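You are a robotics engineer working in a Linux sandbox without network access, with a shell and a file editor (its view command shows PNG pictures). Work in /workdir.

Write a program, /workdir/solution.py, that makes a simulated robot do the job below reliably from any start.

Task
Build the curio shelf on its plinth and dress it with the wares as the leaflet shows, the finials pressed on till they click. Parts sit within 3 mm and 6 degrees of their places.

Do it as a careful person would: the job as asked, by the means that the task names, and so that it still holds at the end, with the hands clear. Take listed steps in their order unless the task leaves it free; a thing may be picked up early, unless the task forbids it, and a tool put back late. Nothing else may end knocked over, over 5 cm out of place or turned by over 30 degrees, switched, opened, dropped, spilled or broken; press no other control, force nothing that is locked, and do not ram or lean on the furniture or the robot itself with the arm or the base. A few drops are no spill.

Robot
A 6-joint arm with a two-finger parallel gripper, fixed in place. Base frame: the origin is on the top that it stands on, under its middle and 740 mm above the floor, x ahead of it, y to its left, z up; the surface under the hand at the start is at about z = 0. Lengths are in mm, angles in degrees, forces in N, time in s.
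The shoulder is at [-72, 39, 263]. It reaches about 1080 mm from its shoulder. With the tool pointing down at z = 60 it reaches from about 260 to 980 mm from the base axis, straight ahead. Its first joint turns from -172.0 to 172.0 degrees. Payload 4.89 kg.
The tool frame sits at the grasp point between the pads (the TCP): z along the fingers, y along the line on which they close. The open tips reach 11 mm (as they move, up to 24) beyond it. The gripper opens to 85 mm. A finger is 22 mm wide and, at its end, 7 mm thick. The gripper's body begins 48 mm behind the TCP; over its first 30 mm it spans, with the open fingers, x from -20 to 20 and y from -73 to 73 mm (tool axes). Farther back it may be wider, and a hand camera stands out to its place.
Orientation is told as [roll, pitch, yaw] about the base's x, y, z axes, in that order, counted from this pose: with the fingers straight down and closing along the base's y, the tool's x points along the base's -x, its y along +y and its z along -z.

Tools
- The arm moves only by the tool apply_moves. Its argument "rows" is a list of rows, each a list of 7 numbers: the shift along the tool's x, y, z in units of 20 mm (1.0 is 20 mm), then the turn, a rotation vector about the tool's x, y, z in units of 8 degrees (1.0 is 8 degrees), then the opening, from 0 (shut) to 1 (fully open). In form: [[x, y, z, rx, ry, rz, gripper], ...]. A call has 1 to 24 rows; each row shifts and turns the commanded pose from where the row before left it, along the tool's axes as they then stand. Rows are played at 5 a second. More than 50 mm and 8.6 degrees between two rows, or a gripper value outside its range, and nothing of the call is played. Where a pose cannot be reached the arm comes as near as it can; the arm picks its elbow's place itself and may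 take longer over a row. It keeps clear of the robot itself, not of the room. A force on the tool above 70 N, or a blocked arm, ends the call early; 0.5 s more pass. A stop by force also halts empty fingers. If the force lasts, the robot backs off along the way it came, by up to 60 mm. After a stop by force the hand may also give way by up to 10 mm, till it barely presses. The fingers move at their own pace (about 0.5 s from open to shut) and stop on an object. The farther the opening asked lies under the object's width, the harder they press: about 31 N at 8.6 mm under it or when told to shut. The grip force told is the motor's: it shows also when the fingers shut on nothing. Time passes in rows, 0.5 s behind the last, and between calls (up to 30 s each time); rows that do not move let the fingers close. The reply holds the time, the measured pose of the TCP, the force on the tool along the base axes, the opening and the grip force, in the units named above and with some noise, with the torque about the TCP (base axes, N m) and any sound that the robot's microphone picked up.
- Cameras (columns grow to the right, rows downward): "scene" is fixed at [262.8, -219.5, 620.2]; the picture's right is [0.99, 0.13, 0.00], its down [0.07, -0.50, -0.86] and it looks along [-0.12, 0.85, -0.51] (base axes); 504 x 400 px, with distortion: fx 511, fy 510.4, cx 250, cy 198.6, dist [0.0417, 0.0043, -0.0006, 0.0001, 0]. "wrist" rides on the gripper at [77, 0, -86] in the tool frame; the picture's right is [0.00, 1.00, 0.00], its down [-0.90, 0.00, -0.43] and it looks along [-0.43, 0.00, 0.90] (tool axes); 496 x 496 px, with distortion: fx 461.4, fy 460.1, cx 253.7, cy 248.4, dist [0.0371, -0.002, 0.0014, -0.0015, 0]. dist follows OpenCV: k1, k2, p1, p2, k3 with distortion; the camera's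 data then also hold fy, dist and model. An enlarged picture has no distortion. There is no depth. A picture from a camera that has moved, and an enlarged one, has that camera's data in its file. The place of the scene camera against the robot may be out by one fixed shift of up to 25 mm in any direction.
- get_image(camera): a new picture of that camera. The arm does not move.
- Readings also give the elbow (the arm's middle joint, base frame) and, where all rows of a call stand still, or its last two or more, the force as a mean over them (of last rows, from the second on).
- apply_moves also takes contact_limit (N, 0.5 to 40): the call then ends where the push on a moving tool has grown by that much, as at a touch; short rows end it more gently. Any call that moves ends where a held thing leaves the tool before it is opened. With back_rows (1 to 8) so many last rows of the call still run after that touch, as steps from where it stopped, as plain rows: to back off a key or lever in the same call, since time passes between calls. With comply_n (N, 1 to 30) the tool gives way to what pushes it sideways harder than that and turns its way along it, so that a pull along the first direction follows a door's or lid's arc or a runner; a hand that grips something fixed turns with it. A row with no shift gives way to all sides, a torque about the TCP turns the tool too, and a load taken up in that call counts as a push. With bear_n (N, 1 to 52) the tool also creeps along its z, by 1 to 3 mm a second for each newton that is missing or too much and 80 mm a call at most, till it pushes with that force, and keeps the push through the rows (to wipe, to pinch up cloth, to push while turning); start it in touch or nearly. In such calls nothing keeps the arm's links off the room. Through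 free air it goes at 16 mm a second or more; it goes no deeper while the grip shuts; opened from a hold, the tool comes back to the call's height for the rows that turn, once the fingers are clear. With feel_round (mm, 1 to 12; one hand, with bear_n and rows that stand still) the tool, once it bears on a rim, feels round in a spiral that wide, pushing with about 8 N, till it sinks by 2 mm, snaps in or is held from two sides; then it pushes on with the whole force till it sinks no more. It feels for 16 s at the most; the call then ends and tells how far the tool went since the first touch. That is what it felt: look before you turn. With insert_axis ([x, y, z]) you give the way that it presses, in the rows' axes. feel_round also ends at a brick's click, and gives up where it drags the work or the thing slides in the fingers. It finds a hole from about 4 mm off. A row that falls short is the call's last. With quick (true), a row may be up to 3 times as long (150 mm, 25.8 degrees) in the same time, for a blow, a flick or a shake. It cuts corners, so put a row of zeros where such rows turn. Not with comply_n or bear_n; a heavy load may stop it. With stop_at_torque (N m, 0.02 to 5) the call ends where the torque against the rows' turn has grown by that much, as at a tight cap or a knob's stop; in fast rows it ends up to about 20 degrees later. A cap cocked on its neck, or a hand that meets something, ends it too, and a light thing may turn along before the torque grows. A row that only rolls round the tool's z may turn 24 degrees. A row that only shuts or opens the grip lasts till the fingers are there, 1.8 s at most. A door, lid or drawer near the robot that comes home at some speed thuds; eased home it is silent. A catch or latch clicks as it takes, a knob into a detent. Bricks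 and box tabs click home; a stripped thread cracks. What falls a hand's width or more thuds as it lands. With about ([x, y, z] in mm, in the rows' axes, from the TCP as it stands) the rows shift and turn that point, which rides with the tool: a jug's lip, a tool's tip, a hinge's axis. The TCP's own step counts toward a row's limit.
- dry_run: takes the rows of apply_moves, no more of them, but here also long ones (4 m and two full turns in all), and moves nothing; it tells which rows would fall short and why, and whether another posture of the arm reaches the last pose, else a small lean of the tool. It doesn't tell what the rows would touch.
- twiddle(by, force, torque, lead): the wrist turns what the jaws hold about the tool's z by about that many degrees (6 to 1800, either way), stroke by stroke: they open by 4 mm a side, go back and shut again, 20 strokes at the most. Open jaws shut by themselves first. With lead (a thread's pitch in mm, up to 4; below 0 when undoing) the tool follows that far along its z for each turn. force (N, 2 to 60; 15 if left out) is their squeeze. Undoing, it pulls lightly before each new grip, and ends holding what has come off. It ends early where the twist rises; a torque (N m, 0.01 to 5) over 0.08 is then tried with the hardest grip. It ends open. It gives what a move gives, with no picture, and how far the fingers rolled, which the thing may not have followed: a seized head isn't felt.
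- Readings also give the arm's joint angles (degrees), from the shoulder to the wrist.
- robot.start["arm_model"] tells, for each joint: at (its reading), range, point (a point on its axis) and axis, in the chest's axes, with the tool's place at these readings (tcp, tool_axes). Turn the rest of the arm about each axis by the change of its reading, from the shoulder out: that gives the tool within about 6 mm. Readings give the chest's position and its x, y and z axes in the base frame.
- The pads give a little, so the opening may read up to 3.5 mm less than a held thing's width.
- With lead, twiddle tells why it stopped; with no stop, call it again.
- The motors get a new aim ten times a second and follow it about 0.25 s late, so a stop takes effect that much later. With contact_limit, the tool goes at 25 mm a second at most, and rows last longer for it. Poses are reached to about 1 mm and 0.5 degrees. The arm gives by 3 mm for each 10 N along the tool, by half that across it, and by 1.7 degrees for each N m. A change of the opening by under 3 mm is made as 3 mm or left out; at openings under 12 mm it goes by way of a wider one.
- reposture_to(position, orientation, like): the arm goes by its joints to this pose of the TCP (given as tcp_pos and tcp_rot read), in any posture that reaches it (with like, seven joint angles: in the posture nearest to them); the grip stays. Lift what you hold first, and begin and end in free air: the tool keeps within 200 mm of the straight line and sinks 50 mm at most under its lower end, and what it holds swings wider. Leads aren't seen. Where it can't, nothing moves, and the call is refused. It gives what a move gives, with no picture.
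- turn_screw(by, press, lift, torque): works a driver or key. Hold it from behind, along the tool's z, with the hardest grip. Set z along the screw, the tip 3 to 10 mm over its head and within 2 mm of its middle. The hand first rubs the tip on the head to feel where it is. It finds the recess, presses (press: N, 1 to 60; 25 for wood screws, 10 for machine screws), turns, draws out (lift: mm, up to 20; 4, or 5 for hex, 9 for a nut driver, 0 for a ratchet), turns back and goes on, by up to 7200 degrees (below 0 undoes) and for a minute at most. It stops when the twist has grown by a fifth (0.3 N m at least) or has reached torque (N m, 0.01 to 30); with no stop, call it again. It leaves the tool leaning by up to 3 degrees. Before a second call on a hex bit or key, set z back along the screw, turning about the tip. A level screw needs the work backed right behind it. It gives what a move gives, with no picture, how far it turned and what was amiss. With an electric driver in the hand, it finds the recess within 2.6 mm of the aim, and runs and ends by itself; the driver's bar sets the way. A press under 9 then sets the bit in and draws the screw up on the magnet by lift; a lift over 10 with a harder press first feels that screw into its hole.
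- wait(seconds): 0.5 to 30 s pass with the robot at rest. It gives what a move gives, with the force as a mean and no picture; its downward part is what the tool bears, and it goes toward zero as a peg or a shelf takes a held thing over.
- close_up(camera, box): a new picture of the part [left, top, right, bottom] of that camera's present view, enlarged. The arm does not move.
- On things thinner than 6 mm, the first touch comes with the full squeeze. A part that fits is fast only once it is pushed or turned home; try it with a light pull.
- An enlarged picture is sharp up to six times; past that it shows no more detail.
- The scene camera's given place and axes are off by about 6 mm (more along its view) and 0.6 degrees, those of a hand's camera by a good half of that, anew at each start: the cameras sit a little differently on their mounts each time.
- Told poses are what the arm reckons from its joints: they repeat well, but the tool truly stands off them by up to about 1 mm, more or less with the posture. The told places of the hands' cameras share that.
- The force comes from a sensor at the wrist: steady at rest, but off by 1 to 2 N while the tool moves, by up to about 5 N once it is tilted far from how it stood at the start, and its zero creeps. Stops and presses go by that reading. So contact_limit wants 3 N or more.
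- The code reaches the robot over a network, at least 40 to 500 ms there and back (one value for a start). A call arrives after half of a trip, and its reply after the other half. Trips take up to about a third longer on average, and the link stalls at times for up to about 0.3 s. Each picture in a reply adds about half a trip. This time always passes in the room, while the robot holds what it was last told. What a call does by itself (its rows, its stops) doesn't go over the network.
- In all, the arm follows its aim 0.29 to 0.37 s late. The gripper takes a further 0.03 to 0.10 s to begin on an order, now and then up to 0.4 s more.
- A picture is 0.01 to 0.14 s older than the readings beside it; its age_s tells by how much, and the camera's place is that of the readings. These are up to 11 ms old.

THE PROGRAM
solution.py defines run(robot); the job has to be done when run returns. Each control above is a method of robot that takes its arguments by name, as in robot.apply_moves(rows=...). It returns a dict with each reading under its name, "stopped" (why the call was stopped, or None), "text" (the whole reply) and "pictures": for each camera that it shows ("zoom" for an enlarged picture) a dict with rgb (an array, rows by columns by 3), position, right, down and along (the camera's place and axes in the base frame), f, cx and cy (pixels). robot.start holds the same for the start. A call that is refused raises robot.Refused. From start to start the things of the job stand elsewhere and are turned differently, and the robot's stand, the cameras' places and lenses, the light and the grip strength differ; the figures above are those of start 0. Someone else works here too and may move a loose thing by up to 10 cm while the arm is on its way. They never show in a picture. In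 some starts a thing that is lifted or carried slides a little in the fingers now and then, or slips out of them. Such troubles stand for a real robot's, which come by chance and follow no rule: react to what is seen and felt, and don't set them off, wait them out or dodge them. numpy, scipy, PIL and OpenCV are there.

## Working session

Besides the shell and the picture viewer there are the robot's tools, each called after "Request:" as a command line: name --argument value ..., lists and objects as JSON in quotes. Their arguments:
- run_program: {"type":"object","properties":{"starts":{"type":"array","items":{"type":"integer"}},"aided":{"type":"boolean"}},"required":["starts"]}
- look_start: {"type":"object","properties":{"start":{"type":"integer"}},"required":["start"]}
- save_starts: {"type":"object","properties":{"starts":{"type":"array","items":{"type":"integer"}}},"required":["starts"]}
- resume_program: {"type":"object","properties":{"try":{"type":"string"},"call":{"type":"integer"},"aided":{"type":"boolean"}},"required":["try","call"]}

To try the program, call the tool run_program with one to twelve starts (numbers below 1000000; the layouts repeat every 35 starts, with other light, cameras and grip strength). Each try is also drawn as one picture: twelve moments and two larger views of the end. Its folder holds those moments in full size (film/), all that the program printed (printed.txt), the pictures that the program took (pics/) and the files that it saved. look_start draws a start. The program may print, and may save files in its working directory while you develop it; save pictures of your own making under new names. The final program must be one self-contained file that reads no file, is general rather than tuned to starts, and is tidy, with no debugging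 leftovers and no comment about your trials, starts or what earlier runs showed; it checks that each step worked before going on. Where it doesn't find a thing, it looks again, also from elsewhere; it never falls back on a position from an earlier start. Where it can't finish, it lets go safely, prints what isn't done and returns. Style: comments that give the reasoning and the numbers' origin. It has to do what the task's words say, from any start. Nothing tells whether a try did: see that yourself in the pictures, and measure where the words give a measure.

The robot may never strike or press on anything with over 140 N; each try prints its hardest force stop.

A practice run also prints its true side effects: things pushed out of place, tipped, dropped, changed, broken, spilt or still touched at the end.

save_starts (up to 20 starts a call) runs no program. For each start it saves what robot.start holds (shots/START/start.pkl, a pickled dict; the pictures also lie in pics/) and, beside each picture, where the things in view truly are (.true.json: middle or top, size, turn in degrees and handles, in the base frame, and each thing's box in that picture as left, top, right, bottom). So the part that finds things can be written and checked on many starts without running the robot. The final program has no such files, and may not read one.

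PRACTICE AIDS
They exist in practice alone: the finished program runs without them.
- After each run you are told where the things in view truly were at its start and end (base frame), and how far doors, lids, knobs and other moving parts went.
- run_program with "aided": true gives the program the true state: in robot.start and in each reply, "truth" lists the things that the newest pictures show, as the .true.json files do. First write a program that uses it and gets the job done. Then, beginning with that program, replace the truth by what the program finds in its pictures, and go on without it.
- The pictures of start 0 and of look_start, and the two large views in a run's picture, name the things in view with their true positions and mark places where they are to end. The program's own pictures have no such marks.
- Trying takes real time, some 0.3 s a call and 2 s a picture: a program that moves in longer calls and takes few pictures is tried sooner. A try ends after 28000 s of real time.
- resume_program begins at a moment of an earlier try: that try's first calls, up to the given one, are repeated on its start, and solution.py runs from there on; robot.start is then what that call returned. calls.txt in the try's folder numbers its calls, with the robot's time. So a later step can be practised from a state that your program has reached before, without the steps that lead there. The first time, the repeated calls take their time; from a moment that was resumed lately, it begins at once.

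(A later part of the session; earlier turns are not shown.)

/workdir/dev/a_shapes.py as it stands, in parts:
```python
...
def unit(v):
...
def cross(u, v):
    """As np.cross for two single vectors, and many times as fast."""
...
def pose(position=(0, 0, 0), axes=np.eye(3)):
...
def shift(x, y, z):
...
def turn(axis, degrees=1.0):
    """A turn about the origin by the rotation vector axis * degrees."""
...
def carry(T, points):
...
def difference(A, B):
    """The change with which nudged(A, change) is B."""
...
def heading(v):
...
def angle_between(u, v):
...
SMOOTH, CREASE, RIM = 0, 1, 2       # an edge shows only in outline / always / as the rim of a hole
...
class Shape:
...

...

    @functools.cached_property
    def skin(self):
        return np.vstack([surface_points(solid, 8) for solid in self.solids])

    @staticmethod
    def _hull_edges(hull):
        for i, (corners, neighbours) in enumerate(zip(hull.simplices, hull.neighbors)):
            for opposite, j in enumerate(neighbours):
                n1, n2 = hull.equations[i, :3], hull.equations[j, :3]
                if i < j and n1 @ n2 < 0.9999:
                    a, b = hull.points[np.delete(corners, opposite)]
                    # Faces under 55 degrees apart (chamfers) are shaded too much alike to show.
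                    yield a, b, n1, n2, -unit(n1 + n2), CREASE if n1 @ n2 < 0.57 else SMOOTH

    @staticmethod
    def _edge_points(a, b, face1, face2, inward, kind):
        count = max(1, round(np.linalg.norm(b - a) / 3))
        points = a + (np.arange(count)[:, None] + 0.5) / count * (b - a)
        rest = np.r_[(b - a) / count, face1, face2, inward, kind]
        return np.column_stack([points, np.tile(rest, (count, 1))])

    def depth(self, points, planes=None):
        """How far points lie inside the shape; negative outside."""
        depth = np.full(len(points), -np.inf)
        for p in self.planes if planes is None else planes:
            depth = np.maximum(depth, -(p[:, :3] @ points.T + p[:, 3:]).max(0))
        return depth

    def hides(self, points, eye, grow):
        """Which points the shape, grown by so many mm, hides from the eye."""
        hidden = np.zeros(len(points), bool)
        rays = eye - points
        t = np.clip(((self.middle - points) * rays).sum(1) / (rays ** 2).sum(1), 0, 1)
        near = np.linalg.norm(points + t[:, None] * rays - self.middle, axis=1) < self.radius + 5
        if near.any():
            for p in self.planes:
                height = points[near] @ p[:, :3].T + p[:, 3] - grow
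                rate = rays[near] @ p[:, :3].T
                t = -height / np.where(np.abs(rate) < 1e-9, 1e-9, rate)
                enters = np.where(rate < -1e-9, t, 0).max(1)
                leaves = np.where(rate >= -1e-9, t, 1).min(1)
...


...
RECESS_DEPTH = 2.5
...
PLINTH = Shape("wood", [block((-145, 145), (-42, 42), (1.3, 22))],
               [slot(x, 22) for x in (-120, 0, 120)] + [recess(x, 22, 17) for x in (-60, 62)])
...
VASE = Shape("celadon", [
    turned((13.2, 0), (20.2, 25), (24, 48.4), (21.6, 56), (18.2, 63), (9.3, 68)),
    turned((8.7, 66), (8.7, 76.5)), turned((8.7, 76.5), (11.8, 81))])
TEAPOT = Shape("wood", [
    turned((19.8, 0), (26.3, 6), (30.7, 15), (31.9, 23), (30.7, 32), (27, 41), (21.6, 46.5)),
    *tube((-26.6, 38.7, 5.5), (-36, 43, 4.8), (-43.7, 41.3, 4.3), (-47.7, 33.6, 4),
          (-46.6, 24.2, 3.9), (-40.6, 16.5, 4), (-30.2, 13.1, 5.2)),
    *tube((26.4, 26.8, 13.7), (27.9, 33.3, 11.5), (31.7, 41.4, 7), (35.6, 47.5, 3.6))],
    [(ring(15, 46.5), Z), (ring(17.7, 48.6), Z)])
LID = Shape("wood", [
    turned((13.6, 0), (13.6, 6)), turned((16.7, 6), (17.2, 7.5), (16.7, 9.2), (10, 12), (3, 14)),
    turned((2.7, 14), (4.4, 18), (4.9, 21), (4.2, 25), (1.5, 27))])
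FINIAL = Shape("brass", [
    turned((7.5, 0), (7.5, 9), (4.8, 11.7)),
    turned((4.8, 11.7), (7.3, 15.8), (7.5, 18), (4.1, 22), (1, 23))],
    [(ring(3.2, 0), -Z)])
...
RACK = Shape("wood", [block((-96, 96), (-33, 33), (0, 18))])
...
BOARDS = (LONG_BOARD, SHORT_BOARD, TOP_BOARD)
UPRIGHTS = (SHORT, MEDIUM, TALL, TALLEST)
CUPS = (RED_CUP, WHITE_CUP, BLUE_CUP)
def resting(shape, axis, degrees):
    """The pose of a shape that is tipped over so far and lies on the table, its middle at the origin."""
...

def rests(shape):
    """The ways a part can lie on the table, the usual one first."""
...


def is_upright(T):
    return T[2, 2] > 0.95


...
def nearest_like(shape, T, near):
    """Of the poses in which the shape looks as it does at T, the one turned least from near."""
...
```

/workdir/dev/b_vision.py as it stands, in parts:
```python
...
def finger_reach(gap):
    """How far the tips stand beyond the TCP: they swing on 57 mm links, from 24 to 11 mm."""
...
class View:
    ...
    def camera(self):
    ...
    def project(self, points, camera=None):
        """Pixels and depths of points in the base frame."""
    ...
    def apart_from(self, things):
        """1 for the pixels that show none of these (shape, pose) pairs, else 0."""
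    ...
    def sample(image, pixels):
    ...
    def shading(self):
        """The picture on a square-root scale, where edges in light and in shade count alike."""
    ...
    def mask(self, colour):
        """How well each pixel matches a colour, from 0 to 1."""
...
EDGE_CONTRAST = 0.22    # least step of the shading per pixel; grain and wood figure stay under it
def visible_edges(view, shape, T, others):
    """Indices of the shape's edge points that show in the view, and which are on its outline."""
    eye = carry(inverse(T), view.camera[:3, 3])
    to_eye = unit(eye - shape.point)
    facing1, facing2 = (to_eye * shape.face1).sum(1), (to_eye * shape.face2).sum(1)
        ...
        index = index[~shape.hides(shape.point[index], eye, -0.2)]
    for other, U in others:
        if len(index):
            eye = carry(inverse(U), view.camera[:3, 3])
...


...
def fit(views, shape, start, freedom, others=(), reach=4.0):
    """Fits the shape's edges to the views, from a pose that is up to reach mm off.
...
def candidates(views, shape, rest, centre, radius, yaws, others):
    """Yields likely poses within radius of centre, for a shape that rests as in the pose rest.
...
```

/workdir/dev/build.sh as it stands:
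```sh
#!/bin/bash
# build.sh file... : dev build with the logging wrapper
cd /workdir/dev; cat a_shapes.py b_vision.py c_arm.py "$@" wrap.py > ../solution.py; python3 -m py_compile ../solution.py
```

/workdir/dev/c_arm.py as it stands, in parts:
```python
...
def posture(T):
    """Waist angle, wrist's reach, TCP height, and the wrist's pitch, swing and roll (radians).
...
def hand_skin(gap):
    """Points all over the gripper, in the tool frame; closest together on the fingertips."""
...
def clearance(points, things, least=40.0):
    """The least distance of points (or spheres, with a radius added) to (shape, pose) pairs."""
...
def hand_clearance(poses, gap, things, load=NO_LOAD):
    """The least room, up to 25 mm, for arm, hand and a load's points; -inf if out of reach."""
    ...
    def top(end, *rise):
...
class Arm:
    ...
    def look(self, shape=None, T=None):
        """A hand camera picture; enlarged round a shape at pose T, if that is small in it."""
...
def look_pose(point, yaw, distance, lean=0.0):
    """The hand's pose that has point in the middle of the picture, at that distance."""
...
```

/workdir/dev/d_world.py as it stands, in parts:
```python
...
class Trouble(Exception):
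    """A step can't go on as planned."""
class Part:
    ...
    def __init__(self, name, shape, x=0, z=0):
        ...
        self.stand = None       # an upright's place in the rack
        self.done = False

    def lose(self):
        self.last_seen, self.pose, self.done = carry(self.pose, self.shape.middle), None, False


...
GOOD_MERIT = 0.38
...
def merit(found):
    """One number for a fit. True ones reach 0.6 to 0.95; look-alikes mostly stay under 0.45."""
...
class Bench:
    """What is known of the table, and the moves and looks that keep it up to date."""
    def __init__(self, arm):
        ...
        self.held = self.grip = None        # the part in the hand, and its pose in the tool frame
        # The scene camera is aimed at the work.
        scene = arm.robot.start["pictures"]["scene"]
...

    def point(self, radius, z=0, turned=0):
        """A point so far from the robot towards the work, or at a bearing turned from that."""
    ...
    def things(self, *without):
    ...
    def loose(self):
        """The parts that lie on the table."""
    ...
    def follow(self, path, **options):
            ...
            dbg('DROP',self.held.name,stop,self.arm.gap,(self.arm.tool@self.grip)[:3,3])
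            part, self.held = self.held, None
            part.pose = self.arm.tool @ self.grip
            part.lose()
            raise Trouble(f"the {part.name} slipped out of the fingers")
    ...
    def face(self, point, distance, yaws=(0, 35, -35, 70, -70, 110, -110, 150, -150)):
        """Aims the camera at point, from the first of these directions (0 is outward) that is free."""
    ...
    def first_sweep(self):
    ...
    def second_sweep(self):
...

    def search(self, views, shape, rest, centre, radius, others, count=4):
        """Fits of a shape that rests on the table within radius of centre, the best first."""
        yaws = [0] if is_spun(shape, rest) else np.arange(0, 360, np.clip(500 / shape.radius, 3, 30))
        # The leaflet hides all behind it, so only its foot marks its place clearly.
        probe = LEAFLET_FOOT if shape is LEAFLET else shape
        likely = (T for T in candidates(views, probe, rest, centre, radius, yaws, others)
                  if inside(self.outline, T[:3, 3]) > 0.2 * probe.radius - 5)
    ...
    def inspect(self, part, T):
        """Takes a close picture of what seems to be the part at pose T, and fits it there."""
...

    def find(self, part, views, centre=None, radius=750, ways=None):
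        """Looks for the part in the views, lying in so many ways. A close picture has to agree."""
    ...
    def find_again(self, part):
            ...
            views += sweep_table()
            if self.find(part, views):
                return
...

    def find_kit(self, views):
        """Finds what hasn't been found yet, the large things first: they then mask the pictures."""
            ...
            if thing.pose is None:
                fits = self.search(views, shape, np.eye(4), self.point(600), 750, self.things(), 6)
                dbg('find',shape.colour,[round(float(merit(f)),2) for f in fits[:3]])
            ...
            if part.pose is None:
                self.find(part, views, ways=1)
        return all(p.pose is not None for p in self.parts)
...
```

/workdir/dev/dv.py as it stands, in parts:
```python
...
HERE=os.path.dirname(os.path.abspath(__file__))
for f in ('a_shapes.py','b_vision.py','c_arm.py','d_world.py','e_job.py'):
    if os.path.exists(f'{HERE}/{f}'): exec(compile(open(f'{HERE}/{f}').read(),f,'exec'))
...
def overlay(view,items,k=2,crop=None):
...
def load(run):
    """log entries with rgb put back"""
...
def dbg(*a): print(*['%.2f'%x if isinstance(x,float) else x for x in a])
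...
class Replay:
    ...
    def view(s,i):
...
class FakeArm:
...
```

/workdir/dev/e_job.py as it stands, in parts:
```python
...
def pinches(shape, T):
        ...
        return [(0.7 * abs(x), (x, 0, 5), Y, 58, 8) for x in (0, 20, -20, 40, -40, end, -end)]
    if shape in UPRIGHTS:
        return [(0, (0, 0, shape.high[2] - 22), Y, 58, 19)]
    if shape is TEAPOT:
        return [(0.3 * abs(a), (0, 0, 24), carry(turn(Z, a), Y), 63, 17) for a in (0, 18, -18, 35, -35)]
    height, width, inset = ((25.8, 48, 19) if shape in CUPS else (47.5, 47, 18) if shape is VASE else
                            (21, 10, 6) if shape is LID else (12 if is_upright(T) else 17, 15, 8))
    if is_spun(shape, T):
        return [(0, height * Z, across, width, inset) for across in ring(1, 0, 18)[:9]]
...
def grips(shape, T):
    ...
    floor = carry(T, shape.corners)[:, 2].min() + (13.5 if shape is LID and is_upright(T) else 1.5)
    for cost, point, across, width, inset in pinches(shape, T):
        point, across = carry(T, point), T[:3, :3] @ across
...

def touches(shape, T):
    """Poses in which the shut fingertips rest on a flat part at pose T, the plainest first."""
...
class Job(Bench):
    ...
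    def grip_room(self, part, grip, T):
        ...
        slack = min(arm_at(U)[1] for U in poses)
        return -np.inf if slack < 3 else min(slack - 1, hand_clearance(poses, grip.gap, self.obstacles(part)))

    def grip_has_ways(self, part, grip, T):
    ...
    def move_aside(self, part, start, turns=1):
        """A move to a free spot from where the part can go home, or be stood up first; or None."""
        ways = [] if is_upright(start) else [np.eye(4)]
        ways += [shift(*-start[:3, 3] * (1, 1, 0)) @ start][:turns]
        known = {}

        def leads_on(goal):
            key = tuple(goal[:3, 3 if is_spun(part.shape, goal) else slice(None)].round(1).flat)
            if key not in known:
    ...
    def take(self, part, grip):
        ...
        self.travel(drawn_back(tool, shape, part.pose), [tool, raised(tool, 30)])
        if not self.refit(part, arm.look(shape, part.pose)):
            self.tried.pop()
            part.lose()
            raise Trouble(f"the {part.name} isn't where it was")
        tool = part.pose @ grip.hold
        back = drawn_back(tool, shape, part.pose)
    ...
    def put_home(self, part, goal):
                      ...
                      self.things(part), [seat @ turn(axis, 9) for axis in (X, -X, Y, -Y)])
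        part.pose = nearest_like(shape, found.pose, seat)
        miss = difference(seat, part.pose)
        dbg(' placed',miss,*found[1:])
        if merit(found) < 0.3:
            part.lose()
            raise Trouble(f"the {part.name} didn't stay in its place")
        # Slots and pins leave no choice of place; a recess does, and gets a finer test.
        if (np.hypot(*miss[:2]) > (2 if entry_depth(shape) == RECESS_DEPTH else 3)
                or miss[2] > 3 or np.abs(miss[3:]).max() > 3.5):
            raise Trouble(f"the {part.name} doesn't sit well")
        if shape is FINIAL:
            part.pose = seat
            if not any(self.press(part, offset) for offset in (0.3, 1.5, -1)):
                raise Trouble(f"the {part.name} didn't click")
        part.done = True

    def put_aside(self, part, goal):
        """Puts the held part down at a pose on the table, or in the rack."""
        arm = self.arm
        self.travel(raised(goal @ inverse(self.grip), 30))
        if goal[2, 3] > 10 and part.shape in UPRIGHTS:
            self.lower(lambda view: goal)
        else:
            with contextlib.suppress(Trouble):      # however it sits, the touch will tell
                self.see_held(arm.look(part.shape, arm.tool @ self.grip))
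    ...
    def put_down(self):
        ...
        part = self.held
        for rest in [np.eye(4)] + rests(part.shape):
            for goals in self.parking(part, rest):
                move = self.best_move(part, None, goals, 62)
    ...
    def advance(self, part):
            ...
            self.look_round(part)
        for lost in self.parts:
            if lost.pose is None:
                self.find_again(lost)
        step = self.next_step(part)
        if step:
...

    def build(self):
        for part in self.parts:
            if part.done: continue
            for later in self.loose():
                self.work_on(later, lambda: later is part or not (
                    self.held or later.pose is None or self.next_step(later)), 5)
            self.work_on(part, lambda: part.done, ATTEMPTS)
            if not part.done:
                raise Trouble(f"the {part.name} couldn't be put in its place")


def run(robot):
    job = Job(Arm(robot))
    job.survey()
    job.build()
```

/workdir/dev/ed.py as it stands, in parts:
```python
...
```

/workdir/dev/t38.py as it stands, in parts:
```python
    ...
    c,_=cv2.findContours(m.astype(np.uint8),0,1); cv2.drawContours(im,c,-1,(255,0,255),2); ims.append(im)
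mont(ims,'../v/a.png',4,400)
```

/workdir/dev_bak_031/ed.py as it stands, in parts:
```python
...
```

```bash
cd /workdir/dev; cp -r /workdir/dev /workdir/dev_bak_039 2>/dev/null; cat dv.py; python3 - <<'E'
from ed import *
# ---- shapes
cut('a_shapes.py','def rests(shape):','def is_upright(T):','''def tilts(shape):
    """The tilt at which a fallen part comes to lie, and one from which it rolls upright by itself.

    Both follow from its outline and its middle of weight.
    """
    return ((90, 0) if shape in (*UPRIGHTS, FINIAL) else (81, 0) if shape is VASE
            else (128, 45) if shape is LID else (180, 76))


def usual_rest(shape):
    """How a part is laid out with the kit."""
    return resting(shape, Y, 90) if shape is FINIAL else np.eye(4)


def tilt_of(shape, T):
    """The axis, in the shape's frame, about which it is tipped over at pose T, and the angle."""
    axis = cross(T[2, :3], Z)
    if not shape.round or np.linalg.norm(axis) < 0.05:
        axis = Y if axis[1] >= 0 else -Y
    return unit(axis), angle_between(T[2, :3], Z)


def right_way_up(shape, T):
    """An upright is the same either way up: the end that lies higher counts as its top."""
    middle = pose(shape.middle)
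    return T @ middle @ turn(Y, 180) @ inverse(middle) if shape in UPRIGHTS and T[2, 2] < 0 else T


''')
sub('a_shapes.py','''    def hides(self, points, eye, grow):''','''    def edges_towards(self, eye):
        """Indices of the edge points that show from the eye, and which of them are on the outline."""
        to_eye = unit(eye - self.point)
        facing1, facing2 = (to_eye * self.face1).sum(1), (to_eye * self.face2).sum(1)
        outline = (facing1 > 0) != (facing2 > 0)
        inner = (self.kind != SMOOTH) & (np.minimum(facing1, facing2) > 0.04)
        index = np.flatnonzero(outline | inner)
        return index[~self.hides(self.point[index], eye, -0.2)], outline

    def hides(self, points, eye, grow):''')
sub('a_shapes.py','''and which of them are on the outline."""''','''and a flag for each on the outline."""''')
cut('b_vision.py','''    eye = carry(inverse(T), view.camera[:3, 3])
    to_eye''','''    for other, U in others:
        if len(index):''','''    index, outline = shape.edges_towards(carry(inverse(T), view.camera[:3, 3]))
    index = index[view.sample(view.usable, view.project(carry(T, shape.point[index]))[0]) > 0.99]
''')
open('b_vision.py','a').write('''

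@functools.cache
def aspects(shape):
    """For 400 directions all round a shape: 32 edge points that show, their steps, the edges' length."""
    k = np.arange(400) + 0.5
    z, angle = 1 - k / 200, np.pi * (1 + np.sqrt(5)) * k        # a Fibonacci spiral
    directions = np.column_stack([np.sqrt(1 - z * z) * np.array([np.cos(angle), np.sin(angle)]).T, z])
    picks, lengths = [], []
    for direction in directions:
        index = shape.edges_towards(shape.middle + 350 * direction)[0]
        run = np.cumsum(np.linalg.norm(np.cross(shape.step[index], direction), axis=1))
        picks.append(index[np.searchsorted(run, (np.arange(32) + 0.5) / 32 * run[-1])])
        lengths.append(run[-1])
    return directions, shape.point[picks] - shape.middle, shape.step[picks], np.array(lengths)


class Traces:
    """The colour and the edges in a view that known things don't account for, as signs of a shape.

    Many poses are judged at once, each given by its axes and by the place of the shape's middle.
    """

    def __init__(self, view, shape, others):
        self.view, self.shape = view, shape
        own, table, new = view.mask(shape.colour), view.mask("table"), view.apart_from(others)
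        self.colour = (new * (1.5 * own - 0.5) * (1 - table) - 1.5 * table) * view.usable

        slopes = [cv2.Sobel(view.shading(), -1, *d) / 8 for d in ((1, 0), (0, 1))]
        edges = cv2.Canny(*[(1000 * s).astype(np.int16) for s in slopes],
                          500 * EDGE_CONTRAST, 800 * EDGE_CONTRAST, L2gradient=True)
        for i, (other, T) in enumerate(others):
            index = visible_edges(view, other, T, others[:i] + others[i + 1:])[0]
            ends = [view.project(carry(T, other.point[index] + half * other.step[index]))[0]
                    for half in (-0.5, 0.5)]
            cv2.polylines(edges, list(np.stack(ends, 1).round().astype(np.int32)), False, 0, 4)
        # Glaze and print are full of marks of their own, and so are the table's shadows.
        edges = (edges * view.apart_from([o for o in others if o[0].colour != "wood"]) > 0) & (
            cv2.dilate(own, np.ones((7, 7))) > 0.3)
        dx, dy = slopes
        angle = np.arctan2(-2 * (dx * dy).sum(2), (dy * dy - dx * dx).sum(2)) / 2
        # For each of 8 directions, how far off the nearest edge is that runs that way.
        self.away = np.array([cv2.distanceTransform(
            np.uint8(~(edges & (np.abs(np.sin(angle - k * np.pi / 8)) < 0.3))), cv2.DIST_L2, 3)
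            for k in range(8)])

    def seen(self, axes, middles, points):
        """Rows, columns and camera coordinates of points of the shape, and which are in the picture."""
        to_camera = inverse(self.view.camera)
        local = points @ (to_camera[:3, :3] @ axes).swapaxes(1, 2) + carry(to_camera, middles)[:, None]
        pixels = local[..., :2] / np.maximum(local[..., 2:], 1) * self.view.K[0, 0] + self.view.K[:2, 2]
        column, row = np.moveaxis(np.clip(pixels + 0.5, 0, np.subtract(self.view.size, 1)), 2, 0).astype(int)
        return row, column, local, self.view.usable[row, column] * (np.abs(pixels[..., 0] - column) < 1) * (
            np.abs(pixels[..., 1] - row) < 1)

    def colour_score(self, axes, middles, count):
        row, column, _, shown = self.seen(axes, middles, self.shape.core[:count] - self.shape.middle)
        return (self.colour[row, column] * shown).mean(1)

    def score(self, axes, middles, spread):
        """About the length of edge found within spread mm, less a share of what is missing."""
        directions, points, steps, lengths = aspects(self.shape)
        to_eye = ((self.view.camera[:3, 3] - middles)[:, None] @ axes)[:, 0]
        aspect = (to_eye @ directions.T).argmax(1)
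        row, column, local, shown = self.seen(axes, middles, points[aspect])
        step = steps[aspect] @ (self.view.camera[:3, :3].T @ axes).swapaxes(1, 2)
        dx, dy = np.moveaxis(step[..., :2] * local[..., 2:] - local[..., :2] * step[..., 2:], 2, 0)
        away = self.away[(np.arctan2(dy, dx) * 8 / np.pi).round().astype(int) % 8, row, column]
        found = 1 / (1 + np.minimum(away * local[..., 2] / self.view.K[0, 0] / spread, 100) ** 2)
        return (lengths[aspect] * ((found - 0.25) * shown).mean(1)
                + 0.5 * lengths.mean() * self.colour_score(axes, middles, 24))


def tumbled(views, shape, centre, radius, others):
    """Likely poses within radius of centre for a shape that has fallen, and may lie anyhow on anything.

    Of many random poses, the best are bettered by ever smaller random changes.
    """
    random = np.random.default_rng(0)
    traces = [Traces(view, shape, others) for view in views]
    levels = [0, 0] + [T[2, 3] + s.solids[0][:, 2].max() for s, T in others if s in (PLINTH, RACK, *BOARDS)
                       and T[2, 3] + s.high[2] > 15 and np.hypot(*(T[:3, 3] - centre)[:2]) < radius + s.radius]
    hull = (shape.corners - shape.middle)[ConvexHull(shape.corners).vertices]
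    # Half of them lie as a part can on a level top.
    stances = Rotation.from_rotvec(np.outer(random.choice([0, tilts(shape)[0]], 1500), Y), degrees=True)
    spins = Rotation.from_rotvec(np.outer(random.uniform(0, 360, 1500), Z), degrees=True)
    turns = np.vstack([(spins * stances).as_matrix(), Rotation.from_quat(random.normal(size=(1500, 4))).as_matrix()])
    heights = -(turns[:, 2] @ hull.T).min(1)

    def best(count, axes, middles, scores):
        order = np.argsort(-scores)[:count]
        return axes[order], middles[order]

    def scores(axes, middles, spread):
        return sum(t.score(axes, middles, spread) for t in traces)

    batches = []
    for _ in range(12):
        pick = random.integers(len(turns), size=40000)
        middles = np.column_stack([centre[:2] + random.uniform(-radius, radius, (len(pick), 2)),
                                   heights[pick] + random.choice(levels, len(pick))])
        # Colour is quick to judge, and rules out most. A little noise keeps a choice among equals.
        rough = sum(t.colour_score(turns[pick], middles, 8) for t in traces) / len(traces)
        axes, middles = best(4000, turns[pick], middles, rough + random.normal(0, 0.1, len(pick)))
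        batches.append(best(40, axes, middles, scores(axes, middles, 3)))
    axes, middles = map(np.concatenate, zip(*batches))
    for size, count in zip(np.geomspace(5, 0.8, 18), np.geomspace(480, 60, 18).astype(int)):
        changes = random.normal(0, size, (len(axes), 16, 6)) * random.uniform(0, 1.5, (len(axes), 16, 1))
        changes[:, 0] = 0
        turned_by = Rotation.from_rotvec(changes[..., 3:].reshape(-1, 3) * 1.3 / shape.radius).as_matrix()
        axes, middles = turned_by @ np.repeat(axes, 16, 0), (middles[:, None] + changes[..., :3]).reshape(-1, 3)
        score = scores(axes, middles, 0.8 + 0.45 * size)
        heirs = np.arange(0, len(score), 16) + score.reshape(-1, 16).argmax(1)
        axes, middles = best(count, axes[heirs], middles[heirs], score[heirs])
    poses = []
    for T in (right_way_up(shape, pose(m, R) @ shift(*-shape.middle)) for R, m in zip(axes, middles)):
        if all(np.linalg.norm(difference(U, nearest_like(shape, T, U)) / (1, 1, 1, 3, 3, 3)) > 5 for U in poses):
            poses.append(T)
    return poses[:8]
''')
E
```

```text
"""offline helpers"""
import pickle,time,sys,os
HERE=os.path.dirname(os.path.abspath(__file__))
for f in ('a_shapes.py','b_vision.py','c_arm.py','d_world.py','e_job.py'):
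    if os.path.exists(f'{HERE}/{f}'): exec(compile(open(f'{HERE}/{f}').read(),f,'exec'))
from mont import mont
np.set_printoptions(precision=2,suppress=True,linewidth=200)
def told(r): return pose(r['tcp_pos'],Rotation.from_euler('xyz',r['tcp_rot'],degrees=True).as_matrix()@np.diag([-1.,1,-1]))
def oldviews(path,optics):
    return [View(p,r['finger_gap'],optics) for n,p,r,t in pickle.load(open(path,'rb')) if p is not None and n not in('grip','arm')]
def overlay(view,items,k=2,crop=None):
    im=cv2.resize(view.rgb[...,::-1].copy(),None,fx=k,fy=k,interpolation=cv2.INTER_CUBIC)
    allp=[]
    for j,(shape,T) in enumerate(items):
        idx,o=visible_edges(view,shape,T,[it for i,it in enumerate(items) if i!=j])
        if not len(idx): continue
        px=(view.project(carry(T,shape.point[idx]))[0]+.5)*k-.5
        if j==0: allp=px
        for p,oo in zip(px,o): cv2.circle(im,(int(p[0]*8),int(p[1]*8)),8,(0,255,0) if oo else (255,255,0),-1,cv2.LINE_AA,3)
    c,_=cv2.findContours(cv2.resize(view.fingers,None,fx=k,fy=k),0,1); cv2.drawContours(im,c,-1,(255,0,255),1)
    if crop and len(allp):
        m=(allp.min(0)+allp.max(0))/2; h=(allp.max(0)-allp.min(0)).max()/2+crop
        x0,y0=np.maximum(m-h,0).astype(int); im=im[y0:int(m[1]+h),x0:int(m[0]+h)]
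    return im
def load(run):
    """log entries with rgb put back"""
    import glob
    d=glob.glob(f'/workdir/runs/{run}')[-1]; L=pickle.load(open(d+'/log.pkl','rb'))
    fs=sorted(glob.glob(d+'/pics/*.png'),key=lambda f:(int(os.path.basename(f).split('_')[0]),f))
    ps=[p for n,kw,r in L for k,p in sorted(r['pictures'].items())]
    if len(fs)!=len(ps): print('pictures',len(fs),len(ps))
    for f,p in zip(fs,ps): p['rgb']=cv2.imread(f)[...,::-1].copy()
    return L
def views_of(L,optics):
    V={}; gap=85
    for i,(n,kw,r) in enumerate(L):
        gap=r.get('finger_gap',gap)
        if i:
            for p in r['pictures'].values():
                if 'rgb' in p: V[i]=View(p,gap,optics)
    return V
def truths(L):
    tr={}
    for n,kw,r in L:
        for th in r.get('truth') or []: tr[(th['name'],tuple(th['centre']))]=th
    return list(tr.values())
def dbg(*a): print(*['%.2f'%x if isinstance(x,float) else x for x in a])

def dbgfit(*a): pass
def rundir(run):
    import glob
    return glob.glob(f'/workdir/runs/{run}*')[-1]
class Replay:
    def __init__(s,run):
        s.d=rundir(run); s.L=load(os.path.basename(s.d)); s.F=pickle.load(open(s.d+'/fits.pkl','rb')); s.op=Optics(); s.op.calibrated=True; s.V={}
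        s.op.mount_error=s.F[-1]['mount']; s.op.table=s.F[-1]['table']
    def view(s,i):
        if i not in s.V:
            gap=next(r['finger_gap'] for n,kw,r in s.L[i::-1] if 'finger_gap' in r)
            s.V[i]=View(next(iter(s.L[i][2]['pictures'].values())),gap,s.op)
        return s.V[i]
    @staticmethod
    def shape(n): return globals()[n] if isinstance(n,str) else Shape('wood',*n)
    def fits(s,lo,hi=None):
        return [dict(f,name=f['shape'] if isinstance(f['shape'],str) else 'frame',shape=s.shape(f['shape']),others=[(s.shape(n),U) for n,U in f['others']],views=[s.view(i) for i in f['calls']]) for f in s.F if lo<=f['call']<=(hi or lo)]
def draw(view,shape,T,others,k=3,gain=1.0,crop=30):
    im=cv2.resize(view.rgb[...,::-1].copy(),None,fx=k,fy=k,interpolation=cv2.INTER_CUBIC); im=np.clip(im*gain,0,255).astype(np.uint8)
    s=EdgeSearch(view,shape,T,others,1.0)
    if len(s.points):
        ok=((np.abs(s.misses(T))<np.maximum(0.6*s.scale,1.3)[:,None])&(s.strength>0)).any(1); px=(s.pixels+.5)*k-.5
        for p,o in zip(px,ok): cv2.circle(im,(int(p[0]*8),int(p[1]*8)),10,(0,255,0) if o else (255,0,255),-1,cv2.LINE_AA,3)
        m=(px.min(0)+px.max(0))/2; h=(px.max(0)-px.min(0)).max()/2+crop*k
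        x0,y0=np.maximum(m-h,0).astype(int); im=im[y0:int(m[1]+h),x0:int(m[0]+h)]
    return im

_w=open(HERE+'/wrap.py').read(); exec(_w[_w.index('def restore'):_w.index('SNAPS=[]')])
def dbgsnap(job): pass
class FakeArm:
    def __init__(s): s.robot=s; s.start={'pictures':{'scene':dict(position=[0,0,900.],along=[1,0,-1.])}}; s.optics=Optics()
    def reaches(s,poses): return True
def job_at(run,i=-1):
    S=pickle.load(open(rundir(run)+'/snaps.pkl','rb'))[i]; j=Job(FakeArm()); restore(j,S); return j
```

```bash
cd /workdir/dev; python3 - <<'E'
from ed import *
sub('a_shapes.py','''def usual_rest(shape):''','''def levelled(shape, T):
    """T set quite level, and down on the table, if it is so within the errors of measuring."""
    axis = max(T[:3, :3].T[2 if shape.round else 0:], key=lambda v: abs(v[2]))
    axis, middle = axis * np.sign(axis[2]), pose(carry(T, shape.middle))
    if angle_between(axis, Z) < np.degrees(1.5 / shape.radius):
        T = middle @ turn(unit(cross(axis, Z)), angle_between(axis, Z)) @ inverse(middle) @ T
    height = carry(T, shape.corners)[:, 2].min()
    return shift(0, 0, -height) @ T if height < 2 else T


def usual_rest(shape):''')
W='d_world.py'
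sub(W,'''        self.done = False

    def lose(self):
        self.last_seen, self.pose, self.done = carry(self.pose, self.shape.middle), None, False
''','''        self.done, self.searches = False, 0

    def lose(self):
        self.last_seen, self.pose = carry(self.pose, self.shape.middle), None
        self.done, self.searches = False, 0
''')
sub(W,'''        # The scene camera is aimed''','''        self.shaken = False                 # whether a fall may have upset other things
        # The scene camera is aimed''')
sub(W,'''            part, self.held = self.held, None
            part.pose = self.arm.tool @ self.grip
''','''            part, self.held, self.shaken = self.held, None, True
            part.pose = self.arm.tool @ self.grip
''')
sub(W,'''    def search(self, views, shape, rest, centre, radius, others, count=4):
        """Fits of a shape that rests on the table within radius of centre, the best first."""
        yaws''','''    def search(self, views, shape, count=4):
        """Fits of a shape that rests on the table as the kit is laid out, the best first."""
        rest, others = usual_rest(shape), self.things()
        yaws''')
sub(W,'candidates(views, probe, rest, centre, radius, yaws, others)','candidates(views, probe, rest, self.point(600), 750, yaws, others)')
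sub(W,'self.search(views, shape, np.eye(4), self.point(600), 750, self.things(), 6)','self.search(views, shape, 6)')
sub(W,'self.find(part, views, ways=1)','self.find(part, views)')
cut(W,'    def find(self, part, views','    def find_kit(','''    def find(self, part, views):
        """Looks for a part as the kit is laid out. A close picture has to agree."""
        for found in self.search(views, part.shape)[:3]:
            if merit(found) > 0.35:
                close = self.inspect(part, found.pose)
                dbg('find',part.name,found.pose[:2,3].round(),merit(found),'close',close.pose[:3,3],heading(close.pose[:3,0]),*close[1:])
                if merit(close) > GOOD_MERIT:
                    part.pose = close.pose
                    return

    def look_from_sides(self, point, distance, *enlarged):
        """Pictures of a point from four sides, or as many of them as the arm can get to."""
        yaws = np.array([-135, -45, 45, 135]) * (1 if posture(self.arm.aim)[5] > 0 else -1)
        return [self.arm.look(*enlarged) for yaw in yaws
                if self.face(point, distance, (yaw, yaw + 25, yaw - 25))]

    def search_anyhow(self, views, shape, centre, radius):
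        """Fits of a shape in whatever pose near centre, those with the most edge in their favour first."""
        others, fits = self.things(), []
        for T in tumbled(views, shape, centre, radius, others) if len(views) > 1 else ():
            found = fit(views, shape, T, (5, 5, 5, 10, 10, 10), others, 4)
            # It has to rest on something, and can't be inside anything.
            skin, core = carry(found.pose, shape.skin), carry(found.pose, shape.core)
            within = sum((s.depth(carry(inverse(U), core)) > 0).mean() for s, U in others)
            dbg('  anyhow',carry(found.pose,shape.middle),found.pose[2,:3],*found[1:],within,min(skin[:, 2].min(), clearance(skin, others)))
            if within < 0.15 and min(abs(skin[:, 2].min()), clearance(skin, others)) < 4:
                fits.append(found)
        return sorted(fits, key=lambda f: (0.4 - merit(f)) * f.seen)

    def find_near(self, part, spot):
        """Looks for a part that may lie anyhow round a spot: from all sides, from afar and then close up."""
        shape = part.shape
        views = self.look_from_sides(spot * (1, 1, 0.4), 420)
        dbg('near',part.name,spot,len(views))
        for guess in self.search_anyhow(views, shape, spot, 170)[:2]:
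            middle = carry(guess.pose, shape.middle)
            if merit(guess) > 0.3:
                close = self.look_from_sides(middle, 230 + shape.radius, shape, guess.pose)
                dbg('close',part.name,middle,len(close))
                for found in self.search_anyhow(close, shape, middle, 20)[:1]:
                    if merit(found) > 0.5:
                        part.pose = right_way_up(shape, levelled(shape, found.pose))
                        dbg('FOUND',part.name,carry(part.pose,shape.middle),part.pose[2,:3],merit(found))
                        break
            if part.pose is not None:
                break
        if self.shaken:
            self.shaken = False
            self.check([p for p in self.parts if p.pose is not None and p is not part
                        and np.hypot(*(p.pose[:3, 3] - spot)[:2]) < 250], views)
        return part.pose is not None

    def check(self, parts, views):
        """Counts those of the parts as lost that the views show not to be where they were."""
        for p in parts:
            found = fit(views, p.shape, p.pose, (2, 2, 2, 2, 2, 2), self.things(p), 3)
            moved = np.linalg.norm(carry(found.pose, p.shape.middle) - carry(p.pose, p.shape.middle))
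            dbg('  check',p.name,moved,*found[1:])
            if found.seen > 100 and (merit(found) < 0.3 or moved > 3):
                dbg('UPSET',p.name)
                p.lose()

    def find_again(self, part):
        """Looks for a lost part round where it was last seen, then all over the table."""
        part.searches += 1
        if part.last_seen is not None and self.find_near(part, part.last_seen):
            return
        for found in self.search(self.first_sweep() + self.second_sweep(), part.shape)[:3]:
            if self.find_near(part, carry(found.pose, part.shape.middle)):
                return

''')
J='e_job.py'
cut(J,'    if shape in UPRIGHTS:\n        return [(0, (0, 0, shape.high[2] - 22)','    if shape is TEAPOT','''    if shape in UPRIGHTS:
        top = shape.high[2] - 22
        # One that has fallen may also be taken farther down, or by its faces.
        return [(0, (0, 0, top), Y, 58, 19)] + ([] if T[2, 2] > 0.995 else (
            [(15, (0, 0, z), Y, 58, 19) for z in (top + 10, shape.middle[2], 13)]
            + [(15, (0, y, top + 3), X, 10, 8) for y in (-19, 0, 19)]))
''')
sub(J,'''    height, width, inset = ((25.8, 48, 19) if shape in CUPS else (47.5, 47, 18) if shape is VASE else
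                            (21, 10, 6) if shape is LID else (12 if is_upright(T) else 17, 15, 8))
''','''    standing, fallen = (((25.8, 48, 19), (19, 46.5, 19)) if shape in CUPS else
                        ((47.5, 47, 18),) * 2 if shape is VASE else
                        ((21, 10, 6), (7.5, 34, 8)) if shape is LID else ((12, 15, 8), (17, 15, 8)))
    height, width, inset = standing if is_upright(T) else fallen
''')
cut(J,'    for cost, point, across, width, inset in pinches(shape, T):','def touches(','''    # A flat part that leans has no table right under it, so shallower grips are needed to lay it down.
    depths = (1,) if shape.round or np.abs(T[2, :3]).max() > 0.995 else (1, 0.4, 0.1)
    for (cost, point, across, width, inset), depth in itertools.product(pinches(shape, T), depths):
        point, across, inset = carry(T, point), T[:3, :3] @ across, depth * inset
        for side, lean in itertools.product((1, -1), LEANS if abs(across[2]) < 0.72 else ()):
            x = unit(cross(side * across, -Z))
            steepest = pose(point, np.column_stack([x, side * across, cross(x, side * across)]))
            # Where that is too low, the point is taken nearer to the pad's lowest corner.
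            sin, cos = np.sin(np.radians(lean)), np.cos(np.radians(lean))
            share = min(1, (point[2] - floor) / (inset * cos + 11 * abs(sin)))
            aside = 11 * (1 - share) * np.sign(lean)
            tool = steepest @ turn(Y, lean) @ shift(aside, 0, share * inset - finger_reach(width))
            for extra, gap in ((0, width + FINGER_ROOM), (15, width + FINGER_ROOM // 2)):
                if clearance(hand_skin(round(gap)), [(shape, inverse(tool) @ T)], 1) > 0.5:
                    yield Grip(cost + extra + 20 * (1 - depth), width, round(gap), inverse(T) @ tool)


''')
sub(J,'''        return -np.inf if slack < 3 else min(slack - 1, hand_clearance(poses, grip.gap, self.obstacles(part)))
''','''        if slack < 3:
            return -np.inf
        obstacles = self.obstacles(part)
        # Nor may the fingers catch a neighbour as they shut.
        return min(slack - 1, hand_clearance(poses, grip.gap, obstacles),
                   clearance(carry(tool, hand_skin(round(grip.width))), obstacles, 9) + 1)
''')
sub(J,'''        ways = [] if is_upright(start) else [np.eye(4)]
        ways += [shift(*-start[:3, 3] * (1, 1, 0)) @ start][:turns]
        known = {}

        def leads_on(goal):
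''','''        (axis, tilt), (lying, rolling) = tilt_of(part.shape, start), tilts(part.shape)
        ways = [np.eye(4)] if turns or tilt > 5 else []
        if rolling and tilt > rolling + 20:
            ways += [resting(part.shape, axis, rolling)]
            ways += [resting(part.shape, -axis, rolling)] * int(tilt > 170)
        if turns and tilt > (5 if part.shape in UPRIGHTS else lying - 20):
            ways += [resting(part.shape, axis, lying)]
        known = {}

        def leads_on(goal):
            if rolling and abs(tilt_of(part.shape, goal)[1] - rolling) < 1:
                return True
''')
sub(J,'''        if not self.refit(part, arm.look(shape, part.pose)):
            self.tried.pop()
            part.lose()
            raise Trouble(f"the {part.name} isn't between the fingers")
''','''        # The hand now shades the part, so a poor fit here means little; the fingers' gap will tell.
        self.refit(part, arm.look(shape, part.pose))
''')
cut(J,'''        part.pose = nearest_like(shape, found.pose, seat)
        miss = difference(seat, part.pose)''','    def put_aside(','''        part.pose = nearest_like(shape, found.pose, seat)
        dbg(' placed',difference(seat, part.pose),*found[1:])
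        if merit(found) < 0.3 or not self.sits_well(part):
            part.lose()
            raise Trouble(f"the {part.name} doesn't seem to sit well")
        self.finish(part)

    def sits_well(self, part):
        seat = self.seat(part)
        miss = np.abs(difference(seat, nearest_like(part.shape, part.pose, seat)))
        # Slots and pins leave no choice of place; a recess does, and gets a finer test.
        return (np.hypot(*miss[:2]) < (2 if entry_depth(part.shape) == RECESS_DEPTH else 3)
                and miss[2] < 3 and miss[3:].max() < 3.5)

    def finish(self, part):
        """Marks a part that sits in its place as done; a finial only once it has clicked."""
        part.pose = nearest_like(part.shape, part.pose, self.seat(part))
        if part.shape is FINIAL:
            part.pose = self.seat(part)
            if not any(self.press(part, offset) for offset in (0.3, 1.5, -1)):
                raise Trouble(f"the {part.name} didn't click")
        part.done = True

''')
sub(J,'''        for rest in [np.eye(4)] + rests(part.shape):
''','''        axis = tilt_of(part.shape, self.arm.tool @ self.grip)[0]
        for rest in (np.eye(4), resting(part.shape, axis, tilts(part.shape)[0])):
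''')
cut(J,'''        for lost in self.parts:
            if lost.pose is None:''','''        step = self.next_step(part)''','''        was_lost = part.pose is None
        # The part that is due gets a second search; the others may yet turn up.
        while lost := [p for p in self.parts if p.pose is None and p.searches < 1 + (p is part)]:
            self.find_again(lost[0])
        if part.pose is None:
            raise Trouble(f"the {part.name} is not to be seen")
        if was_lost and not self.ahead_of(part) and self.sits_well(part):
            return self.finish(part)
''')
cut(J,'    def build(self):','def run(robot)','''    def build(self):
        # A part that has been upset is due again, so there may be more rounds than parts.
        for _ in range(len(self.parts) + 8):
            part = next((p for p in self.parts if not p.done), None)
            if part is None:
                return
            for later in self.loose():
                self.work_on(later, lambda: later is part or not (
                    self.held or later.pose is None and not later.searches
                    or later.pose is not None and self.next_step(later)), 5)
            self.work_on(part, lambda: part.done or self.ahead_of(part), ATTEMPTS)
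            if not (part.done or self.ahead_of(part)):
                raise Trouble(f"the {part.name} couldn't be put in its place")


''')
E
grep -n "rests(" *.py | grep -v "^t[0-9]"; python3 - <<'E'
from dv import *
for yaw in (0,40,-40): print(yaw,np.degrees(posture(look_pose(np.array([600,0,0.]),yaw,420))[5]))
E
```

```text
0 -17.890481909861908
40 -64.9821110472512
-40 31.506742318778425
```

```bash
cd /workdir/dev; cat > xdrop.py <<'E'

# ---- practice only: let parts fall on purpose
_follow=Bench.follow; _take=Job.take; DROPPED=set(); P_DROP=0.4
def _t(s,part,grip):
    if not hasattr(s,'rng'): s.rng=np.random.default_rng(int(abs(s.arm.robot.start['tcp_pos'][0]*10))+SEED)
    s.drop=int(s.rng.integers(5,42)) if part.name not in DROPPED and s.rng.random()<P_DROP and ONLY in part.name else None
    _take(s,part,grip)
def _f(s,path,**o):
    if s.held and getattr(s,'drop',None) is not None:
        if s.drop>=len(path): s.drop-=len(path)
        else:
            arm=s.arm; path=path[:s.drop+2]; s.drop=None; DROPPED.add(s.held.name)
            if len(path)>20: arm.play(path[:-10]); path=path[-10:]
            rows=arm.rows(path)
            for r in rows[-2:]: r[6]=min(1,(arm.gap+10)/85)
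            arm.note(arm.robot.apply_moves(rows=rows)); arm.aim=path[-1]; arm.opening=rows[-1][6]*85
            dbg('DROP (test)',s.held.name,(arm.tool@s.grip)[:3,3])
            part,s.held,s.shaken=s.held,None,True; part.pose=arm.tool@s.grip; part.lose()
            raise Trouble('test drop '+part.name)
    return _follow(s,path,**o)
Bench.follow=_f; Job.take=_t
SEED=0; ONLY=''
E
./build.sh d_world.py e_job.py; cat xdrop.py >> ../solution.py; cat > t44.py <<'E'
from dv import *
j=job_at('033_start2'); R=Replay('033_start2')
p=j.parts[4]; print(p.last_seen)
c=[i for i,(n,k,r) in enumerate(R.L) if n=='get_image' and i>165][:30]; print(c)
print([l[:100] for l in open(R.d+'/trace.txt') if 'DROP' in l])
E
OMP_NUM_THREADS=1 python3 t44.py
```

```text
[  69.17 -618.81   81.26]
[177, 190, 192, 209, 212, 224, 226, 238, 241, 256, 266, 285, 288, 291, 294, 297, 300, 303, 309, 312, 315, 318, 321, 324, 327, 332, 339, 348, 367, 370]
['[252] DROP vase None 37.20 [  69.42 -618.88   40.76]\n']
```

```bash
cd /workdir/dev; cat > t44.py <<'E'
from dv import *
for run,pi,centre in (('033_start2',4,(248,-549,0)),('033_start6',2,(388,-239,0)),('031_start2',0,(247,-660,0))):
    R=Replay(run); S=pickle.load(open(R.d+'/snaps.pkl','rb'))[-1]; S.setdefault('bearing',-60); j=Job(FakeArm()); restore(j,S)
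    p=j.parts[pi]; drop=[int(l[1:l.index(']')]) for l in open(R.d+'/trace.txt') if 'DROP' in l][0]
    c=[i for i,(n,k,r) in enumerate(R.L) if n=='get_image' and i>drop][:14]
    V=[R.view(i) for i in c]; V=[v for v in V if (np.abs(v.project(np.array([centre],float))[0]-248)<200).all()][:4]
    print(run,p.name,len(V),[t for t in R.L[c[0]][2].get('truth',[]) if np.hypot(t['centre'][0]-centre[0],t['centre'][1]-centre[1])<40 ][:3])
    t=time.time(); F=j.search_anyhow(V,p.shape,np.array(centre,float)+(30,-20,0),170); print(time.time()-t)
    if F: cv2.imwrite('../v/%s.png'%run,np.hstack([cv2.resize(draw(v,p.shape,F[0].pose,j.things()),(300,300)) for v in V]))
E
OMP_NUM_THREADS=1 python3 t44.py
```

```text
033_start2 vase 4 []Traceback (most recent call last):
  File "/workdir/dev/t44.py", line 8, in <module>
    t=time.time(); F=j.search_anyhow(V,p.shape,np.array(centre,float)+(30,-20,0),170); print(time.time()-t)
                     ~~~~~~~~~~~~~~~^^^^^^^^^^^^^^^^^^^^^^^^^^^^^^^^^^^^^^^^^^^^^^^^^
  File "d_world.py", line 306, in search_anyhow
    for T in tumbled(views, shape, centre, radius, others) if len(views) > 1 else ():
             ~~~~~~~^^^^^^^^^^^^^^^^^^^^^^^^^^^^^^^^^^^^^^
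  File "b_vision.py", line 533, in tumbled
    batches.append(best(40, axes, middles, scores(axes, middles, 3)))
                                           ~~~~~~^^^^^^^^^^^^^^^^^^
  File "b_vision.py", line 523, in scores
    return sum(t.score(axes, middles, spread) for t in traces)
  File "b_vision.py", line 523, in <genexpr>
    return sum(t.score(axes, middles, spread) for t in traces)
               ~~~~~~~^^^^^^^^^^^^^^^^^^^^^^^
  File "b_vision.py", line 490, in score
    directions, points, steps, lengths = aspects(self.shape)
                                         ~~~~~~~^^^^^^^^^^^^
  File "b_vision.py", line 436, in aspects
    directions = np.column_stack([np.sqrt(1 - z * z) * np.array([np.cos(angle), np.sin(angle)]).T, z])
                                  ~~~~~~~~~~~~~~~~~~~^~~~~~~~~~~~~~~~~~~~~~~~~~~~~~~~~~~~~~~~~~~~
ValueError: operands could not be broadcast together with shapes (400,) (400,2) 
```

```bash
cd /workdir/dev; python3 - <<'E'
from ed import *
sub('b_vision.py','np.column_stack([np.sqrt(1 - z * z) * np.array([np.cos(angle), np.sin(angle)]).T, z])','np.column_stack([*np.sqrt(1 - z * z) * (np.cos(angle), np.sin(angle)), z])')
E
OMP_NUM_THREADS=1 python3 t44.py
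```

```text
033_start2 vase 4 []
  anyhow [ 239.1  -735.65   77.17] [ 0.17 -0.06  0.98] 0.38 0.98977274 208.72 0.00 22.04
  anyhow [ 237.55 -730.29   85.78] [0.12 0.17 0.98] 0.43 0.98425364 211.14 0.00 17.01
  anyhow [ 238.78 -739.91   69.89] [-0.06 -0.88  0.47] 0.32 0.96327066 239.77 0.00 17.72
  anyhow [ 237.45 -735.22   70.09] [ 0.11 -0.2   0.97] 0.45 0.9823283 212.47 0.00 21.44
  anyhow [ 239.32 -739.58   65.34] [ 0.17 -0.16  0.97] 0.41 0.98483115 212.57 0.00 22.96
  anyhow [ 193.77 -722.26   80.62] [0.3  0.72 0.63] 0.43 0.98460305 207.93 0.00 22.53
  anyhow [ 184.82 -701.67   56.69] [-0.64 -0.27 -0.72] 0.39 0.92342824 248.16 0.00 6.54
  anyhow [ 192.74 -711.78   64.09] [-0.22  0.31  0.92] 0.39 0.93289274 233.75 0.00 4.49
4.1209070682525635
033_start6 tallest upright 4 [{'name': 'tallest upright', 'centre': [398.0, -240.0, 78.0], 'size': [10.0, 58.0, 128.0], 'yaw': -102.0, 'tilt': 12, 'foot_top_z': [9.0, 147.0]}, {'name': 'tall upright', 'centre': [381.0, -270.0, 63.0], 'size': [10.0, 58.0, 108.0], 'yaw': -102.0, 'tilt': 0, 'foot_top_z': [9.0, 117.0]}]
  anyhow [ 398.93 -241.74   77.75] [ 0.   -0.21  0.98] 0.90 0.97801876 1580.28 0.00 -4.34
  anyhow [ 344.75 -152.08   56.55] [ 0.24 -0.01  0.97] 0.32 0.7020134 1999.78 0.00 -5.30
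  anyhow [ 352.71 -161.55   60.39] [-0.07 -0.08  0.99] 0.38 0.7296246 1627.38 0.00 -2.60
  anyhow [ 345.59 -158.07   64.75] [-0.12 -0.25  0.96] 0.39 0.72756016 1719.27 0.00 1.72
  anyhow [ 329.56 -112.19   29.93] [-0.02 -1.    0.  ] 0.45 0.84034765 1886.58 0.00 0.64
  anyhow [ 356.78 -113.3     8.26] [ 0.92 -0.21  0.34] 0.44 0.64750093 2610.30 0.00 -21.00
  anyhow [ 332.67 -136.83   56.83] [-0.05  0.05  1.  ] 0.41 0.8219014 1371.11 0.00 -5.96
  anyhow [ 353.1  -143.66   39.97] [0.12 0.02 0.99] 0.35 0.7829783 1857.20 0.00 -22.82
4.438340425491333
031_start2 left medium upright 4 []
  anyhow [ 128.14 -641.72   48.38] [ 0.47 -0.87  0.15] 0.32 0.9962321 1276.98 0.01 -5.74
  anyhow [ 216.47 -668.66   34.16] [-0.43 -0.89  0.15] 0.36 0.99979776 1074.70 0.29 -10.06
  anyhow [ 114.73 -639.79   48.38] [-0.4   0.88  0.24] 0.21 0.9963487 1061.23 0.00 -8.40
  anyhow [ 115.36 -646.88   54.95] [-0.44  0.28  0.86] 0.37 0.99906105 1181.26 0.00 -3.03
  anyhow [ 150.34 -648.44   52.21] [-0.36 -0.81  0.47] 0.26 0.99409896 1470.37 0.01 -9.04
  anyhow [ 184.96 -665.72   48.98] [ 0.37 -0.35  0.86] 0.34 0.999626 1377.79 0.06 -9.78
  anyhow [  99.74 -656.01   27.67] [-0.37 -0.92  0.15] 0.37 0.9951491 1043.50 0.37 -10.12
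  anyhow [ 137.16 -649.8    38.47] [ 0.47 -0.62  0.63] 0.30 0.99687165 1180.04 0.18 -9.78
4.3649985790252686
```

```bash
cd /workdir/dev; cat > t45.py <<'E'
from dv import *
ims=[]
for run,pi,centre in (('033_start2',4,(248,-549,0)),('031_start2',0,(247,-660,0))):
    R=Replay(run); S=pickle.load(open(R.d+'/snaps.pkl','rb'))[-1]; S.setdefault('bearing',-60); j=Job(FakeArm()); restore(j,S)
    p=j.parts[pi]; drop=[int(l[1:l.index(']')]) for l in open(R.d+'/trace.txt') if 'DROP' in l][0]
    c=[i for i,(n,k,r) in enumerate(R.L) if n=='get_image' and i>drop][:14]
    V=[R.view(i) for i in c]; V=[v for v in V if (np.abs(v.project(np.array([centre],float))[0]-248)<200).all()][:4]
    ims.append(np.hstack([cv2.resize(overlay(v,j.things(),1),(400,400)) for v in V]))
cv2.imwrite('../v/a.png',np.vstack(ims))
E
OMP_NUM_THREADS=1 python3 t45.py
```

```text
(no output)
```

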